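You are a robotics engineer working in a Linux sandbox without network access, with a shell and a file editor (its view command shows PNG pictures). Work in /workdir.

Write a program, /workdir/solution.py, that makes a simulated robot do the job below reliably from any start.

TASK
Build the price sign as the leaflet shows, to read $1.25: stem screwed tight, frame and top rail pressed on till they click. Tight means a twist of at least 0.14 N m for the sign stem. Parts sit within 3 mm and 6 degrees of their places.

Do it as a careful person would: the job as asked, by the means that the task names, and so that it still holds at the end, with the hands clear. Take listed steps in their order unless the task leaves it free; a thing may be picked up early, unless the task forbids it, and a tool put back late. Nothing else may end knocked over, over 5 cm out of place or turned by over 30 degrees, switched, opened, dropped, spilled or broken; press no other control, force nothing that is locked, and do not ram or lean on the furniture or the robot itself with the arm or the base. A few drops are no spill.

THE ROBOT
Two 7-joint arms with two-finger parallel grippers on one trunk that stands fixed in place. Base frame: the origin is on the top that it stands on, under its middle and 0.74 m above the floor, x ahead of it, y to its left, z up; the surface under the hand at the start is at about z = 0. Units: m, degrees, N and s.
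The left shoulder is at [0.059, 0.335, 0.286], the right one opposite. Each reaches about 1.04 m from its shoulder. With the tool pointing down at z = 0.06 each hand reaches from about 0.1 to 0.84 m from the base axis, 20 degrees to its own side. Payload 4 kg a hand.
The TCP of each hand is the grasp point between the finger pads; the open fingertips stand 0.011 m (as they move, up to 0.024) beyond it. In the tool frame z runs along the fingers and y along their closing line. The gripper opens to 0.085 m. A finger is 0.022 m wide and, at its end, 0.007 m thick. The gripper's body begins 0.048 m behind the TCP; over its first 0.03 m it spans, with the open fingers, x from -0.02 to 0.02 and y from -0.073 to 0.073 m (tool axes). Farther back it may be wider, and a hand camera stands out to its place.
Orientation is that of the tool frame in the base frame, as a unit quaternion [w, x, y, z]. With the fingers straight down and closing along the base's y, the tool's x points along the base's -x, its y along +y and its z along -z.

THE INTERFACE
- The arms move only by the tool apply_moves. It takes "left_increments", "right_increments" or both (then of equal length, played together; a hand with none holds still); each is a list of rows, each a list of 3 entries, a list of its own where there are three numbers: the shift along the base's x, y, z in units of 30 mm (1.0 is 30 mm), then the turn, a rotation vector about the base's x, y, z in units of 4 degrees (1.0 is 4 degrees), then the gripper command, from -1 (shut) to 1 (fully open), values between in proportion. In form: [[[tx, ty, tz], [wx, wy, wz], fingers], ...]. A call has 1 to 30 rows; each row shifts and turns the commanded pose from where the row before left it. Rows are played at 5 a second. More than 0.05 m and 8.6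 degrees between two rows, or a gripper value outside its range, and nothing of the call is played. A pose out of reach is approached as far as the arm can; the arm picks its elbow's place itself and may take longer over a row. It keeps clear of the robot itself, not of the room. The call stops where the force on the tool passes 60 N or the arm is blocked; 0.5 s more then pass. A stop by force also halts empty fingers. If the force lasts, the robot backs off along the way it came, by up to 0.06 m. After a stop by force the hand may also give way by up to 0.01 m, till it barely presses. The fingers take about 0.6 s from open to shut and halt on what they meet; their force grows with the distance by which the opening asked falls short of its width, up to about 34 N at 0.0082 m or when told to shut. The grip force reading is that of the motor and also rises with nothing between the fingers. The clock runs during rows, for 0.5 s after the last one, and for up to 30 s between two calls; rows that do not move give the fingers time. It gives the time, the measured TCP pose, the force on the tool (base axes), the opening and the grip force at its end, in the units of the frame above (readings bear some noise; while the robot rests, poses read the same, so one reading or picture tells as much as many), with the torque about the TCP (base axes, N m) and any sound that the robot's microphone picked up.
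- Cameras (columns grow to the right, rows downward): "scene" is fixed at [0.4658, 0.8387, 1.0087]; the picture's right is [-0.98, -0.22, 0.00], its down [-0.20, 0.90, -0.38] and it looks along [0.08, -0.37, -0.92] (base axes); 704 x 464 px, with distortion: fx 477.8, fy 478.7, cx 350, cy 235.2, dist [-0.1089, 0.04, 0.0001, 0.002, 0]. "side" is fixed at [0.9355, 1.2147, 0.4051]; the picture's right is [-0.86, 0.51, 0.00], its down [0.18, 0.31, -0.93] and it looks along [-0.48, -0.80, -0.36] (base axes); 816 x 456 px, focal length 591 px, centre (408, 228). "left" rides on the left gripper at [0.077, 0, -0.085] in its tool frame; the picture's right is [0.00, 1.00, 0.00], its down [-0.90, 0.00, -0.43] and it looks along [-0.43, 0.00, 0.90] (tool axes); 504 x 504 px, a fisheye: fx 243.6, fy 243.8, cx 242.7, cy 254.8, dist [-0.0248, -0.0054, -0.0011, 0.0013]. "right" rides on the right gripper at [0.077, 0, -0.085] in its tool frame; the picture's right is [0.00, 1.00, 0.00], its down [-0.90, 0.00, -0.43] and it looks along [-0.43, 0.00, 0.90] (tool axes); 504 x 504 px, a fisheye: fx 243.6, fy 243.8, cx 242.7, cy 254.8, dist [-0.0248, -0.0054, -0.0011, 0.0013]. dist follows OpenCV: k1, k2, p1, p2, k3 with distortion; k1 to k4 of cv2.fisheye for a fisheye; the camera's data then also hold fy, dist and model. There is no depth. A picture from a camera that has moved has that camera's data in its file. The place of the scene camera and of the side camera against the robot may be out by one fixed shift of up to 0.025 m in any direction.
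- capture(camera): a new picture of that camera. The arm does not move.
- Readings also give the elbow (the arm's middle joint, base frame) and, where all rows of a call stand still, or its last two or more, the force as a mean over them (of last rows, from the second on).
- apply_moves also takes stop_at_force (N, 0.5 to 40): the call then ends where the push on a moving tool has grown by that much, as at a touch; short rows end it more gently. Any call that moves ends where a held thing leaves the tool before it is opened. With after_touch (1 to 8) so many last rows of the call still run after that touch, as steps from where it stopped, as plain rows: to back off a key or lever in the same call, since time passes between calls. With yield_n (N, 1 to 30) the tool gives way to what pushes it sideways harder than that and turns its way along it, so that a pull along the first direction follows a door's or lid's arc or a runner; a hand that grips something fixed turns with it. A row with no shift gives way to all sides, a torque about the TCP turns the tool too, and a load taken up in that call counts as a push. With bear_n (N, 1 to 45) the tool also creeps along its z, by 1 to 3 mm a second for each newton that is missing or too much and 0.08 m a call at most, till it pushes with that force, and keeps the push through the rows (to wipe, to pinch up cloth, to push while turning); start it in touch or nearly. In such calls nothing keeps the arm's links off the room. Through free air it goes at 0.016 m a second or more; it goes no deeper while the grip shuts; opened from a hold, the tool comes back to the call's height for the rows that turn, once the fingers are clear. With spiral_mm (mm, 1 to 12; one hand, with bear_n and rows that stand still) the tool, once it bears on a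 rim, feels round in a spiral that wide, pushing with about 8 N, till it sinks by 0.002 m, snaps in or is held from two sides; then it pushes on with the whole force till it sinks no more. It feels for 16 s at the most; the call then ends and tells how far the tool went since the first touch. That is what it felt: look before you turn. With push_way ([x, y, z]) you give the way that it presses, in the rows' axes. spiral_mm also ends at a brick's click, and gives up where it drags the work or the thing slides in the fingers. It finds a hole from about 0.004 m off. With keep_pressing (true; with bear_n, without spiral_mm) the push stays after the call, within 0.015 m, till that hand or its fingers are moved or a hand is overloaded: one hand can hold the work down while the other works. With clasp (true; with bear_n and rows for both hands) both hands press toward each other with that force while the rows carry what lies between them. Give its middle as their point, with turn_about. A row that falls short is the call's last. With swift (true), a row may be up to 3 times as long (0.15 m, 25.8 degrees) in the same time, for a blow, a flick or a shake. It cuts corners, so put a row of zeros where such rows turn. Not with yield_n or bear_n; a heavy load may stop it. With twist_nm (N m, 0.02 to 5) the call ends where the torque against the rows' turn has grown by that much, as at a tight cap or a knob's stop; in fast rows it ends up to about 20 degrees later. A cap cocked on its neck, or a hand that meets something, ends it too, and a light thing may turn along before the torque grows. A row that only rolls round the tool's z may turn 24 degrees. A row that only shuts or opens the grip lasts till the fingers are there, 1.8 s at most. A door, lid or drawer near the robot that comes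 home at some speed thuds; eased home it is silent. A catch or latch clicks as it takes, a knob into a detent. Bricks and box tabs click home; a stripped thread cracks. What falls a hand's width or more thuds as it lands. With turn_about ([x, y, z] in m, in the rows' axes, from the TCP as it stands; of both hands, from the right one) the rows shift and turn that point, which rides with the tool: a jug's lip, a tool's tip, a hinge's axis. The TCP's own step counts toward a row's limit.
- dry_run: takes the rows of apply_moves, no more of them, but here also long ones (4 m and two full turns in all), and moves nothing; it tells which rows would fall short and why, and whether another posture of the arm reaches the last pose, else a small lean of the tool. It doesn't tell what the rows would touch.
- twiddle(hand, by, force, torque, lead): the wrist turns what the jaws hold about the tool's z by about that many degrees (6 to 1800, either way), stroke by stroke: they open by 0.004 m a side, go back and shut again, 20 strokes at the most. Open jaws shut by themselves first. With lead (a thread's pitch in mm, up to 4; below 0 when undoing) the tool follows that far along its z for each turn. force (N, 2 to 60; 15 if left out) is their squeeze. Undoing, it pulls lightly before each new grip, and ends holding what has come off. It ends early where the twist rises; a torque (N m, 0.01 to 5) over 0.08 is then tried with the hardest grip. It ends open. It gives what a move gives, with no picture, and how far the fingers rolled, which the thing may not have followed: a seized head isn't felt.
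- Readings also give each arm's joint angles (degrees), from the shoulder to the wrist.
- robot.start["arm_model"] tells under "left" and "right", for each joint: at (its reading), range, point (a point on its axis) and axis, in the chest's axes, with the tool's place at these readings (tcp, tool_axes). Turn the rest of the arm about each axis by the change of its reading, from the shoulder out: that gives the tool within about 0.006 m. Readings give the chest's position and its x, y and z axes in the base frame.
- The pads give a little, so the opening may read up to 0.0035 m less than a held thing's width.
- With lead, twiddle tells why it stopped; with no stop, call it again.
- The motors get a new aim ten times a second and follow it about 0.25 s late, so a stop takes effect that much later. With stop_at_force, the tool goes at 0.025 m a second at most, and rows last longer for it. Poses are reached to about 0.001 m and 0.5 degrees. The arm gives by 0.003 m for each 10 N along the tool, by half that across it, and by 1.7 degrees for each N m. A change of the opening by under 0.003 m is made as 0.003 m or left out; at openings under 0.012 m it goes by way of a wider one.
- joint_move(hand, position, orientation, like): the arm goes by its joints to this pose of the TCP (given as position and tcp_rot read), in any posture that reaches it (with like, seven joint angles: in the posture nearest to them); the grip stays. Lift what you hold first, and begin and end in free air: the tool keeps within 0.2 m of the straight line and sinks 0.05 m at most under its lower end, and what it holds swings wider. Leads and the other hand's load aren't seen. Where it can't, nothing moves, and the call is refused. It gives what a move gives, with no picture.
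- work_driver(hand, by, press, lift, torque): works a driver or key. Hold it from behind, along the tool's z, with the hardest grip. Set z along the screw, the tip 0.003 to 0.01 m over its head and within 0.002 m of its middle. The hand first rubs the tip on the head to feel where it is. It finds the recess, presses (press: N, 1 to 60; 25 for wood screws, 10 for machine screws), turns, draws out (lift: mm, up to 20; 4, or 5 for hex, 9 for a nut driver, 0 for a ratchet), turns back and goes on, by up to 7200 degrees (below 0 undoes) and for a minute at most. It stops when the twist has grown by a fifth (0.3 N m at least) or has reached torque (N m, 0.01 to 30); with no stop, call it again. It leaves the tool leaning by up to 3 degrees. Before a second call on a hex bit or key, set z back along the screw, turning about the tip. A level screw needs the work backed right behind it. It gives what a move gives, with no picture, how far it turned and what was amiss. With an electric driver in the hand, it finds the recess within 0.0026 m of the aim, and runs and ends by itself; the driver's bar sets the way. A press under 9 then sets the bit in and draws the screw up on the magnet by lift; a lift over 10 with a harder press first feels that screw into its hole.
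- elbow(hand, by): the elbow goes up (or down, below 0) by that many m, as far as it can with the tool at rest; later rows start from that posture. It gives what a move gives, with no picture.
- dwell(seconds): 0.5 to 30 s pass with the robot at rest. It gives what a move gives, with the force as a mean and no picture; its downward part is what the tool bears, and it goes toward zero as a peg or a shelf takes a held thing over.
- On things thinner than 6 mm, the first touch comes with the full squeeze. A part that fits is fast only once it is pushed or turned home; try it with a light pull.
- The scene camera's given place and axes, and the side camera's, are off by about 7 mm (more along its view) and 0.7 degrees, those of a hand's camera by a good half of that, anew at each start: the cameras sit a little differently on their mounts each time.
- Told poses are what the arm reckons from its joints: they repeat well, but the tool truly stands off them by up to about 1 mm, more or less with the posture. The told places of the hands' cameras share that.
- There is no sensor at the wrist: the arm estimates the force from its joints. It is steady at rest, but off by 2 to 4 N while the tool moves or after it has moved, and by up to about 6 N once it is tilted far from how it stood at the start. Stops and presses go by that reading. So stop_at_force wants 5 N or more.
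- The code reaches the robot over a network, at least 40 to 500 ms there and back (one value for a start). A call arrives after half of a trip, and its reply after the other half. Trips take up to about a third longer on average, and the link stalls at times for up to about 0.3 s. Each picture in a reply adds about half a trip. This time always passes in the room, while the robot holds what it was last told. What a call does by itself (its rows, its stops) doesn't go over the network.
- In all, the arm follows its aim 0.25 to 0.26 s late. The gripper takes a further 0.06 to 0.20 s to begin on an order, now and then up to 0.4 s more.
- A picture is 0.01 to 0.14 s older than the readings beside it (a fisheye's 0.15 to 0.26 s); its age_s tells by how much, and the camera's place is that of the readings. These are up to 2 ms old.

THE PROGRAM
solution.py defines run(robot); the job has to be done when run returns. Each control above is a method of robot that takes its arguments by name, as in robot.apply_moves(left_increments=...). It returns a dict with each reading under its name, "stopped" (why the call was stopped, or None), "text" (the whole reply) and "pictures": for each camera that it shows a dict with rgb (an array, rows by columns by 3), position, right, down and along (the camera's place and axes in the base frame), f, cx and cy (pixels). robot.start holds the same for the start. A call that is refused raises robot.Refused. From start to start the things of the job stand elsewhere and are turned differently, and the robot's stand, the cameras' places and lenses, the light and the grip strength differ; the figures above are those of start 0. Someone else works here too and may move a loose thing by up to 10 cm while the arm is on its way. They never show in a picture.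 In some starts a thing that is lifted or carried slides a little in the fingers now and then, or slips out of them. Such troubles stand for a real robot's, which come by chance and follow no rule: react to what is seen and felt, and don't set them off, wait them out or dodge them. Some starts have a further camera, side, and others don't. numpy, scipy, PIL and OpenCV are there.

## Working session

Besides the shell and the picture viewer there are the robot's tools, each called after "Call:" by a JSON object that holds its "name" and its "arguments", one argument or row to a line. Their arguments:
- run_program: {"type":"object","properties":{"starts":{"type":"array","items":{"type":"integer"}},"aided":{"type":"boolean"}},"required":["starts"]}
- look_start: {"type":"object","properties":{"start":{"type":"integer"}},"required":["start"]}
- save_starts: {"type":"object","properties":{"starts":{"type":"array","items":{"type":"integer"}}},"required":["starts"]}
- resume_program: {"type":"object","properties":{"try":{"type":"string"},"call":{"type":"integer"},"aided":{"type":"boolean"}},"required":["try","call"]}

Start 0 reads:
t: 0.0
left_position: [0.3615, 0.4636, 0.3379]
left_tcp_rot: [0.001, 0.0, 1.0, 0.0]
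left_force: [0.0, 0.0, 0.0]
left_moment: [0.0, 0.0, 0.0]
left_width: 0.0852
left_grasp_force: 0.1
left_joint angles: [-10.1, 2.4, 14.9, 98.4, -0.7, 79.2, -154.9]
left_elbow: [0.0781, 0.339, 0.706]
right_position: [0.3736, 0.0452, 0.2683]
right_tcp_rot: [0.0, 0.0, 1.0, 0.0]
right_force: [0.0, 0.0, 0.0]
right_moment: [0.0, 0.0, 0.0]
right_width: 0.0852
right_grasp_force: 0.1
right_joint angles: [51.0, 26.3, 1.6, 79.5, -0.7, 74.3, 130.6]
right_elbow: [0.181, -0.1891, 0.6631]
chest position: [0.0, 0.0, 0.2858]
chest axes: [[1.0, -0.0002, 0.0], [0.0002, 1.0, 0.0], [0.0, 0.0, 1.0]]
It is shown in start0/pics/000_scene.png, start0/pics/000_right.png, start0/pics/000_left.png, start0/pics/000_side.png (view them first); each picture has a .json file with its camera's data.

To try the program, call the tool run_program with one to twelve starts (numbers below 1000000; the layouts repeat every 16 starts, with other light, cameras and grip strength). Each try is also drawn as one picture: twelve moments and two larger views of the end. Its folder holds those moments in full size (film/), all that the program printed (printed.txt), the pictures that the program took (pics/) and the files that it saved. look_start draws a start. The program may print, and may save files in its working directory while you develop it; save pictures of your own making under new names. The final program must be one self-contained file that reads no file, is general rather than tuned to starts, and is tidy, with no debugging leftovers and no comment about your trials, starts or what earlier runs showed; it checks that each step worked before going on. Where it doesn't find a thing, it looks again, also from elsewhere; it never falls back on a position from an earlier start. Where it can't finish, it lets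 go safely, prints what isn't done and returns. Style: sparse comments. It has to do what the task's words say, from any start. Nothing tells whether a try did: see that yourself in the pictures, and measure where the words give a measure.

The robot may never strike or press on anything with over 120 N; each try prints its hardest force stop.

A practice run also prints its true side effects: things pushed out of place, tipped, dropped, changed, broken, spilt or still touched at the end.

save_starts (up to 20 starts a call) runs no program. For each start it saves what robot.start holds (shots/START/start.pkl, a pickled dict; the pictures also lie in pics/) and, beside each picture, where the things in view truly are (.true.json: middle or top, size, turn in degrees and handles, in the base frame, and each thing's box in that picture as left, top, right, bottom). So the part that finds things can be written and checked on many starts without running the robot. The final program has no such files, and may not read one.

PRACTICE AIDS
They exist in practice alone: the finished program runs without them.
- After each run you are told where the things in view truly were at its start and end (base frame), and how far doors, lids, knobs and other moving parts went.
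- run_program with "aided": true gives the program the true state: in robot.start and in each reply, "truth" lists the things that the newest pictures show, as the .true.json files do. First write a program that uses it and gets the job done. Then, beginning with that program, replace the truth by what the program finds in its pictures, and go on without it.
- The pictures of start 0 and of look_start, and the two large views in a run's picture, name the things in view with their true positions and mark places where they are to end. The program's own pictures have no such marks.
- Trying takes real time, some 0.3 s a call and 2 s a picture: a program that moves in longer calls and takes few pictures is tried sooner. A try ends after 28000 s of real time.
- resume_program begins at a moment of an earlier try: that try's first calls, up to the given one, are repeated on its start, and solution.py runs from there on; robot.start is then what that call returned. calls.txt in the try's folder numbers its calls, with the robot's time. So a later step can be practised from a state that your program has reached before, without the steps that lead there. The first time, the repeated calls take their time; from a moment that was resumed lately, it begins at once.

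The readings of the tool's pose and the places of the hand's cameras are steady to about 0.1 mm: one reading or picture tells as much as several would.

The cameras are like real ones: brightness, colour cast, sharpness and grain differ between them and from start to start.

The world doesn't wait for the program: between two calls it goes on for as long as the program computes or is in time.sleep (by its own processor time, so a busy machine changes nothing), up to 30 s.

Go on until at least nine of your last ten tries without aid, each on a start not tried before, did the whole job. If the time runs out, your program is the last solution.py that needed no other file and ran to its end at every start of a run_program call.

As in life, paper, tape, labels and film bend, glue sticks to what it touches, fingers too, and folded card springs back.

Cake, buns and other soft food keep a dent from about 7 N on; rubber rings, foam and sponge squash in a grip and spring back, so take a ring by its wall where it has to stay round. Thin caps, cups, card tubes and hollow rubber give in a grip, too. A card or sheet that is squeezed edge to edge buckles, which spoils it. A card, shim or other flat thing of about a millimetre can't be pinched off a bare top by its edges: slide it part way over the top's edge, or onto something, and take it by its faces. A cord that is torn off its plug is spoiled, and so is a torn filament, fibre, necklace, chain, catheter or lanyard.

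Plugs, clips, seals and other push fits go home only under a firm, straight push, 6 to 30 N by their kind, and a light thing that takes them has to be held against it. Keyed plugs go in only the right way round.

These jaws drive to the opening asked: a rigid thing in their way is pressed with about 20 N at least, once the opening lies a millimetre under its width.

```bash
cd /workdir && ls -laR . | head -50 && cat start0/pics/*.json
```

```text
.:
total 16
drwxr-xr-x  4 agent agent 4096 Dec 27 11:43 .
drwxr-xr-x 22 root  root  4096 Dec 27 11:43 ..
drwxr-xr-x  2 agent agent 4096 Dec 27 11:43 pics
drwxr-xr-x  3 agent agent 4096 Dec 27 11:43 start0

./pics:
total 8
drwxr-xr-x 2 agent agent 4096 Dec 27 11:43 .
drwxr-xr-x 4 agent agent 4096 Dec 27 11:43 ..

./start0:
total 12
drwxr-xr-x 3 agent agent 4096 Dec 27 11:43 .
drwxr-xr-x 4 agent agent 4096 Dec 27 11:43 ..
drwxr-xr-x 2 agent agent 4096 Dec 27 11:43 pics

./start0/pics:
total 1856
drwxr-xr-x 2 agent agent   4096 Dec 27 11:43 .
drwxr-xr-x 3 agent agent   4096 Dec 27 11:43 ..
-rw-r--r-- 1 agent agent    274 Jan  1  1970 000_left.json
-rw-r--r-- 1 agent agent 393602 Jan  1  1970 000_left.png
-rw-r--r-- 1 agent agent    274 Jan  1  1970 000_right.json
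-rw-r--r-- 1 agent agent 325964 Jan  1  1970 000_right.png
-rw-r--r-- 1 agent agent    274 Jan  1  1970 000_scene.json
-rw-r--r-- 1 agent agent 547594 Jan  1  1970 000_scene.png
-rw-r--r-- 1 agent agent    198 Jan  1  1970 000_side.json
-rw-r--r-- 1 agent agent 599755 Jan  1  1970 000_side.png
{"position": [0.2844, 0.464, 0.4233], "right": [0.0012, 1.0, -0.0008], "down": [0.9017, -0.0008, 0.4325], "along": [0.4325, -0.0012, -0.9017], "f": 243.6, "cx": 242.7, "cy": 254.8, "fy": 243.8, "dist": [-0.0248, -0.0054, -0.0011, 0.0013], "model": "fisheye", "age_s": 0.216}{"position": [0.2957, 0.0454, 0.3537], "right": [0.0016, 1.0, -0.0011], "down": [0.9024, -0.001, 0.4311], "along": [0.4311, -0.0017, -0.9024], "f": 243.6, "cx": 242.7, "cy": 254.8, "fy": 243.8, "dist": [-0.0248, -0.0054, -0.0011, 0.0013], "model": "fisheye", "age_s": 0.218}{"position": [0.4658, 0.8387, 1.0087], "right": [-0.9751, -0.2216, 0.0], "down": [-0.2047, 0.9009, -0.3827], "along": [0.0848, -0.3731, -0.9239], "f": 477.8, "cx": 350.0, "cy": 235.2, "fy": 478.7, "dist": [-0.1089, 0.04, 0.0001, 0.002, 0], "model": "radial", "age_s": 0.029}{"position": [0.9355, 1.2147, 0.4051], "right": [-0.8586, 0.5126, 0.0], "down": [0.1835, 0.3075, -0.9337], "along": [-0.4786, -0.8017, -0.3581], "f": 591.3, "cx": 408.0, "cy": 228.0, "age_s": 0.042}
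```

View /workdir/start0/pics/000_scene.png

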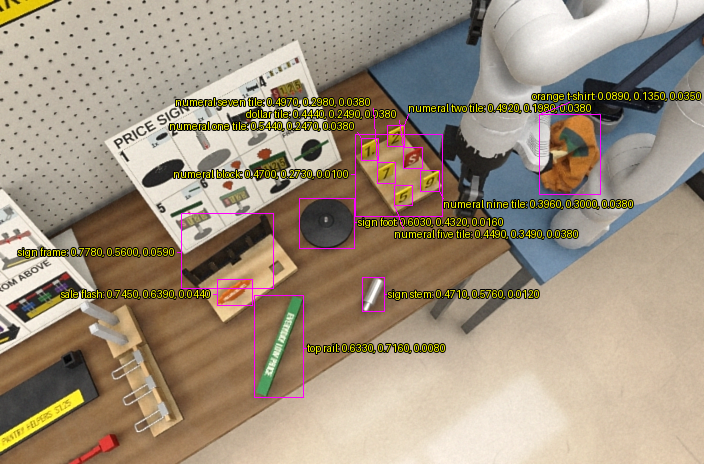

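View /workdir/start0/pics/000_right.png

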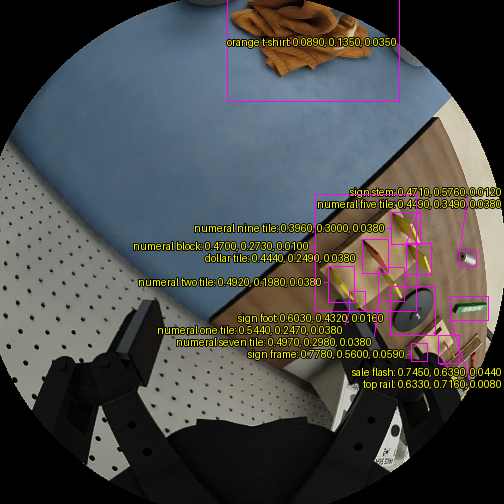

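View /workdir/start0/pics/000_left.png

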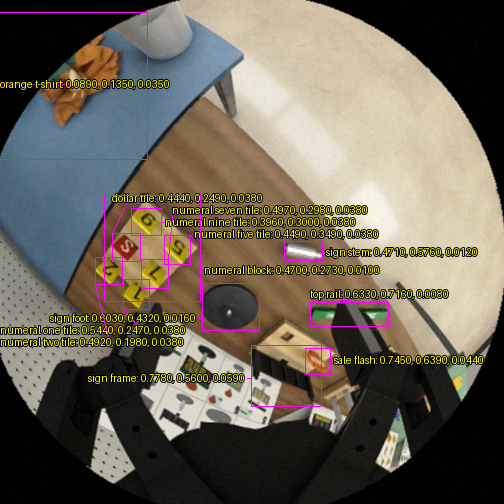

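View /workdir/start0/pics/000_side.png

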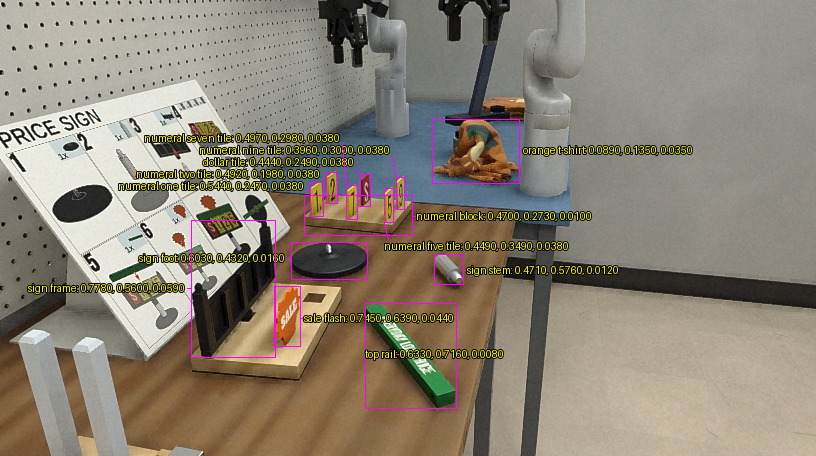

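Call:
{"name": "save_starts", "arguments": {
  "starts": [0,1,2,3,4,5,6,7,8,9,10,11,12,13,14,15]
}}

```text
shots/0: start.pkl, pics/000_scene.true.json, pics/000_right.true.json, pics/000_left.true.json, pics/000_side.true.json
shots/1: start.pkl, pics/000_scene.true.json, pics/000_right.true.json, pics/000_left.true.json, pics/000_side.true.json
shots/2: start.pkl, pics/000_scene.true.json, pics/000_right.true.json, pics/000_left.true.json, pics/000_side.true.json
shots/3: start.pkl, pics/000_scene.true.json, pics/000_right.true.json, pics/000_left.true.json, pics/000_side.true.json
shots/4: start.pkl, pics/000_scene.true.json, pics/000_right.true.json, pics/000_left.true.json, pics/000_side.true.json
shots/5: start.pkl, pics/000_scene.true.json, pics/000_right.true.json, pics/000_left.true.json, pics/000_side.true.json
shots/6: start.pkl, pics/000_scene.true.json, pics/000_right.true.json, pics/000_left.true.json, pics/000_side.true.json
shots/7: start.pkl, pics/000_scene.true.json, pics/000_right.true.json, pics/000_left.true.json, pics/000_side.true.json
shots/8: start.pkl, pics/000_scene.true.json, pics/000_right.true.json, pics/000_left.true.json, pics/000_side.true.json
shots/9: start.pkl, pics/000_scene.true.json, pics/000_right.true.json, pics/000_left.true.json, pics/000_side.true.json
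shots/10: start.pkl, pics/000_scene.true.json, pics/000_right.true.json, pics/000_left.true.json, pics/000_side.true.json
shots/11: start.pkl, pics/000_scene.true.json, pics/000_right.true.json, pics/000_left.true.json, pics/000_side.true.json
shots/12: start.pkl, pics/000_scene.true.json, pics/000_right.true.json, pics/000_left.true.json, pics/000_side.true.json
shots/13: start.pkl, pics/000_scene.true.json, pics/000_right.true.json, pics/000_left.true.json, pics/000_side.true.json
shots/14: start.pkl, pics/000_scene.true.json, pics/000_right.true.json, pics/000_left.true.json, pics/000_side.true.json
shots/15: start.pkl, pics/000_scene.true.json, pics/000_right.true.json, pics/000_left.true.json, pics/000_side.true.json
```

```bash
cd /workdir && nproc && free -g && python3 -c "
import cv2, scipy, numpy, sys; print(cv2.__version__, scipy.__version__, numpy.__version__, sys.version)"; pip list 2>/dev/null
```

```text
2
               total        used        free      shared  buff/cache   available
Mem:               3           0           3           0           0           3
Swap:              0           0           0
4.12.0 1.16.1 2.3.5 3.13.15 (main, Aug  5 2026, 12:25:43) [GCC 15.3.0]
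```

```bash
cd /workdir && ls -R shots/0 && cat shots/0/pics/000_scene.true.json && python3 -c "
import pickle
d=pickle.load(open('shots/0/start.pkl','rb'))
for k,v in d.items():
    if k=='pictures':
        for c,p in v.items(): print(c,{a:(b if a!='rgb' else b.shape) for a,b in p.items()})
    else: print(repr(k),v)
"
```

```text
shots/0:
pics
start.pkl

shots/0/pics:
000_left.json
000_left.png
000_left.true.json
000_right.json
000_right.png
000_right.true.json
000_scene.json
000_scene.png
000_scene.true.json
000_side.json
000_side.png
000_side.true.json
{"time_s": 0.0, "things": [{"name": "sign foot", "centre": [0.603, 0.432, 0.016], "size": [0.12, 0.12, 0.032], "yaw": 150.0, "tilt": 0, "foot_top_z": [0.0, 0.032], "box": [299, 198, 354, 248]}, {"name": "sale flash", "centre": [0.745, 0.639, 0.044], "size": [0.084, 0.003, 0.073], "yaw": -129.0, "tilt": 0, "foot_top_z": [0.007, 0.08], "box": [217, 279, 252, 305]}, {"name": "dollar tile", "centre": [0.444, 0.249, 0.038], "size": [0.04, 0.004, 0.066], "yaw": -137.0, "tilt": 0, "foot_top_z": [0.005, 0.071], "box": [403, 147, 422, 168]}, {"name": "numeral one tile", "centre": [0.544, 0.247, 0.038], "size": [0.04, 0.004, 0.066], "yaw": -137.0, "tilt": 0, "foot_top_z": [0.005, 0.071], "box": [361, 138, 378, 160]}, {"name": "numeral two tile", "centre": [0.492, 0.198, 0.038], "size": [0.04, 0.004, 0.066], "yaw": -137.0, "tilt": 0, "foot_top_z": [0.005, 0.071], "box": [387, 125, 404, 146]}, {"name": "numeral five tile", "centre": [0.449, 0.349, 0.038], "size": [0.04, 0.004, 0.066], "yaw": -137.0, "tilt": 0, "foot_top_z": [0.005, 0.071], "box": [394, 185, 412, 205]}, {"name": "sign stem", "centre": [0.471, 0.576, 0.012], "size": [0.024, 0.024, 0.072], "yaw": 78.0, "tilt": 90, "foot_top_z": [0.0, 0.024], "box": [362, 277, 384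, 311]}, {"name": "sign frame", "centre": [0.778, 0.56, 0.059], "size": [0.201, 0.024, 0.108], "yaw": -129.0, "tilt": 0, "foot_top_z": [0.005, 0.113], "box": [181, 213, 273, 288]}, {"name": "top rail", "centre": [0.633, 0.716, 0.008], "size": [0.207, 0.016, 0.022], "yaw": -96.0, "tilt": 90, "foot_top_z": [0.0, 0.016], "box": [254, 295, 303, 397]}, {"name": "numeral nine tile", "centre": [0.396, 0.3, 0.038], "size": [0.04, 0.004, 0.066], "yaw": -137.0, "tilt": 0, "foot_top_z": [0.005, 0.071], "box": [420, 170, 439, 191]}, {"name": "numeral block", "centre": [0.47, 0.273, 0.01], "size": [0.13, 0.17, 0.019], "yaw": -137.0, "tilt": 0, "foot_top_z": [0.0, 0.019], "box": [355, 134, 442, 216]}, {"name": "numeral seven tile", "centre": [0.497, 0.298, 0.038], "size": [0.04, 0.004, 0.066], "yaw": -137.0, "tilt": 0, "foot_top_z": [0.005, 0.071], "box": [377, 162, 395, 183]}, {"name": "orange t-shirt", "centre": [0.089, 0.135, 0.035], "corners": [[-0.012, 0.164, 0.003], [0.078, 0.027, 0.009], [0.19, 0.098, 0.003], [0.124, 0.239, 0.01]], "top_z": 0.12, "own_corners": [[0.007, 0.193, 0.002], [0.052, 0.114, 0.001], [0.088, 0.036, 0.001], [0.12, 0.222, 0.001]], "lies_open": 0.22, "neck": [0.185, 0.094, 0.01], "box": [539, 114, 600, 194]}]}'stopped' None
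'text' t: 0.0
left_position: [0.3615, 0.4636, 0.3379]
left_tcp_rot: [0.001, 0.0, 1.0, 0.0]
left_force: [0.0, 0.0, 0.0]
left_moment: [0.0, 0.0, 0.0]
left_width: 0.0852
left_grasp_force: 0.1
left_joint angles: [-10.1, 2.4, 14.9, 98.4, -0.7, 79.2, -154.9]
left_elbow: [0.0781, 0.339, 0.706]
right_position: [0.3736, 0.0452, 0.2683]
right_tcp_rot: [0.0, 0.0, 1.0, 0.0]
right_force: [0.0, 0.0, 0.0]
right_moment: [0.0, 0.0, 0.0]
right_width: 0.0852
right_grasp_force: 0.1
right_joint angles: [51.0, 26.3, 1.6, 79.5, -0.7, 74.3, 130.6]
right_elbow: [0.181, -0.1891, 0.6631]
chest position: [0.0, 0.0, 0.2858]
chest axes: [[1.0, -0.0002, 0.0], [0.0002, 1.0, 0.0], [0.0, 0.0, 1.0]]
't' 0.0
'left_position' [0.3615, 0.4636, 0.3379]
'left_tcp_rot' [0.001, 0.0, 1.0, 0.0]
'left_force' [0.0, 0.0, 0.0]
'left_moment' [0.0, 0.0, 0.0]
'left_width' 0.0852
'left_grasp_force' 0.1
'left_joint angles' [-10.1, 2.4, 14.9, 98.4, -0.7, 79.2, -154.9]
'left_elbow' [0.0781, 0.339, 0.706]
'right_position' [0.3736, 0.0452, 0.2683]
'right_tcp_rot' [0.0, 0.0, 1.0, 0.0]
'right_force' [0.0, 0.0, 0.0]
'right_moment' [0.0, 0.0, 0.0]
'right_width' 0.0852
'right_grasp_force' 0.1
'right_joint angles' [51.0, 26.3, 1.6, 79.5, -0.7, 74.3, 130.6]
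'right_elbow' [0.181, -0.1891, 0.6631]
'chest position' [0.0, 0.0, 0.2858]
'chest axes' [[1.0, -0.0002, 0.0], [0.0002, 1.0, 0.0], [0.0, 0.0, 1.0]]
scene {'position': array([0.4658, 0.8387, 1.0087]), 'right': array([-0.9751, -0.2216,  0.    ]), 'down': array([-0.2047,  0.9009, -0.3827]), 'along': array([ 0.0848, -0.3731, -0.9239]), 'f': 477.8, 'cx': 350.0, 'cy': 235.2, 'fy': 478.7, 'dist': array([-1.089e-01,  4.000e-02,  1.000e-04,  2.000e-03,  0.000e+00]), 'model': 'radial', 'age_s': 0.029, 'rgb': (464, 704, 3)}
right {'position': array([0.2957, 0.0454, 0.3537]), 'right': array([ 0.0016,  1.    , -0.0011]), 'down': array([ 0.9024, -0.001 ,  0.4311]), 'along': array([ 0.4311, -0.0017, -0.9024]), 'f': 243.6, 'cx': 242.7, 'cy': 254.8, 'fy': 243.8, 'dist': array([-0.0248, -0.0054, -0.0011,  0.0013]), 'model': 'fisheye', 'age_s': 0.218, 'rgb': (504, 504, 3)}
left {'position': array([0.2844, 0.464 , 0.4233]), 'right': array([ 1.2e-03,  1.0e+00, -8.0e-04]), 'down': array([ 9.017e-01, -8.000e-04,  4.325e-01]), 'along': array([ 0.4325, -0.0012, -0.9017]), 'f': 243.6, 'cx': 242.7, 'cy': 254.8, 'fy': 243.8, 'dist': array([-0.0248, -0.0054, -0.0011,  0.0013]), 'model': 'fisheye', 'age_s': 0.216, 'rgb': (504, 504, 3)}
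side {'position': array([0.9355, 1.2147, 0.4051]), 'right': array([-0.8586,  0.5126,  0.    ]), 'down': array([ 0.1835,  0.3075, -0.9337]), 'along': array([-0.4786, -0.8017, -0.3581]), 'f': 591.3, 'cx': 408.0, 'cy': 228.0, 'age_s': 0.042, 'rgb': (456, 816, 3)}
'arm_model' {'left': {'at': [-10.11, 2.44, 14.85, 98.39, -0.67, 79.16, -154.91], 'range': [[-175.0, 175.0], [-126.0, 126.0], [-175.0, 175.0], [2.0, 145.0], [-175.0, 175.0], [-117.0, 117.0], [-175.0, 175.0]], 'point': [[0.06, 0.33, -0.1283], [0.0591, 0.3353, 0.0], [0.0667, 0.3431, 0.2102], [0.0782, 0.3389, 0.4203], [0.2664, 0.4199, 0.3814], [0.3608, 0.4639, 0.3617], [0.3611, 0.4637, 0.1942]], 'axis': [[0.0, 0.0, -1.0], [-0.1756, 0.9845, 0.0], [0.0419, 0.0075, 0.9991], [-0.4218, 0.9066, 0.0109], [0.8899, 0.4163, -0.1864], [-0.4238, 0.9057, -0.0006], [0.0019, 0.0002, -1.0]], 'slides': [False, False, False, False, False, False, False], 'tcp': [0.3614, 0.4638, 0.0522], 'tool_axes': [[-1.0, 0.0002, -0.0019], [0.0002, 1.0, 0.0002], [0.0019, 0.0002, -1.0]]}, 'right': {'at': [50.98, 26.26, 1.58, 79.47, -0.72, 74.28, 130.61], 'range': [[-175.0, 175.0], [-126.0, 126.0], [-175.0, 175.0], [2.0, 145.0], [-175.0, 175.0], [-117.0, 117.0], [-175.0, 175.0]], 'point': [[0.06, -0.33, -0.1283], [0.0642, -0.3334, 0.0], [0.1277, -0.2651, 0.1887], [0.1815, -0.1886, 0.3773], [0.3073, -0.0323, 0.3208], [0.3736, 0.0452, 0.2921], [0.3735, 0.0453, 0.1246]], 'axis': [[0.0, 0.0, 1.0], [-0.7769, 0.6296, 0.0], [-0.2786, -0.3437, -0.8968], [-0.761, 0.6486, -0.0122], [-0.6269, -0.7305, 0.2709], [-0.7589, 0.6512, -0.0001], [-0.0001, 0.0001, 1.0]], 'slides': [False, False, False, False, False, False, False], 'tcp': [0.3735, 0.0453, -0.0174], 'tool_axes': [[-1.0, 0.0005, -0.0001], [0.0005, 1.0, -0.0001], [0.0001, -0.0001, -1.0]]}}
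```

```bash
cd /workdir && mkdir -p dev && cat > dev/mont.py <<'EOF'
import sys, numpy as np, cv2
def montage(ims, cols, out, labels=None):
    h=max(i.shape[0] for i in ims); w=max(i.shape[1] for i in ims)
    rows=(len(ims)+cols-1)//cols
    M=np.zeros((rows*h,cols*w,3),np.uint8)
    for k,i in enumerate(ims):
        i=i.copy()
        if labels: cv2.putText(i,str(labels[k]),(5,20),0,0.7,(255,0,255),2)
        M[(k//cols)*h:(k//cols)*h+i.shape[0],(k%cols)*w:(k%cols)*w+i.shape[1]]=i
    cv2.imwrite(out,M)
if __name__=='__main__':
    out=sys.argv[1]; cols=int(sys.argv[2])
    montage([cv2.imread(f) for f in sys.argv[3:]],cols,out,[str(i) for i in range(len(sys.argv)-3)])
EOF
python3 dev/mont.py dev/m1.png 3 shots/{0,1,2,3,4,5,6,7,8}/pics/000_scene.png; python3 dev/mont.py dev/m2.png 3 shots/{9,10,11,12,13,14,15}/pics/000_scene.png
```

```text
(no output)
```

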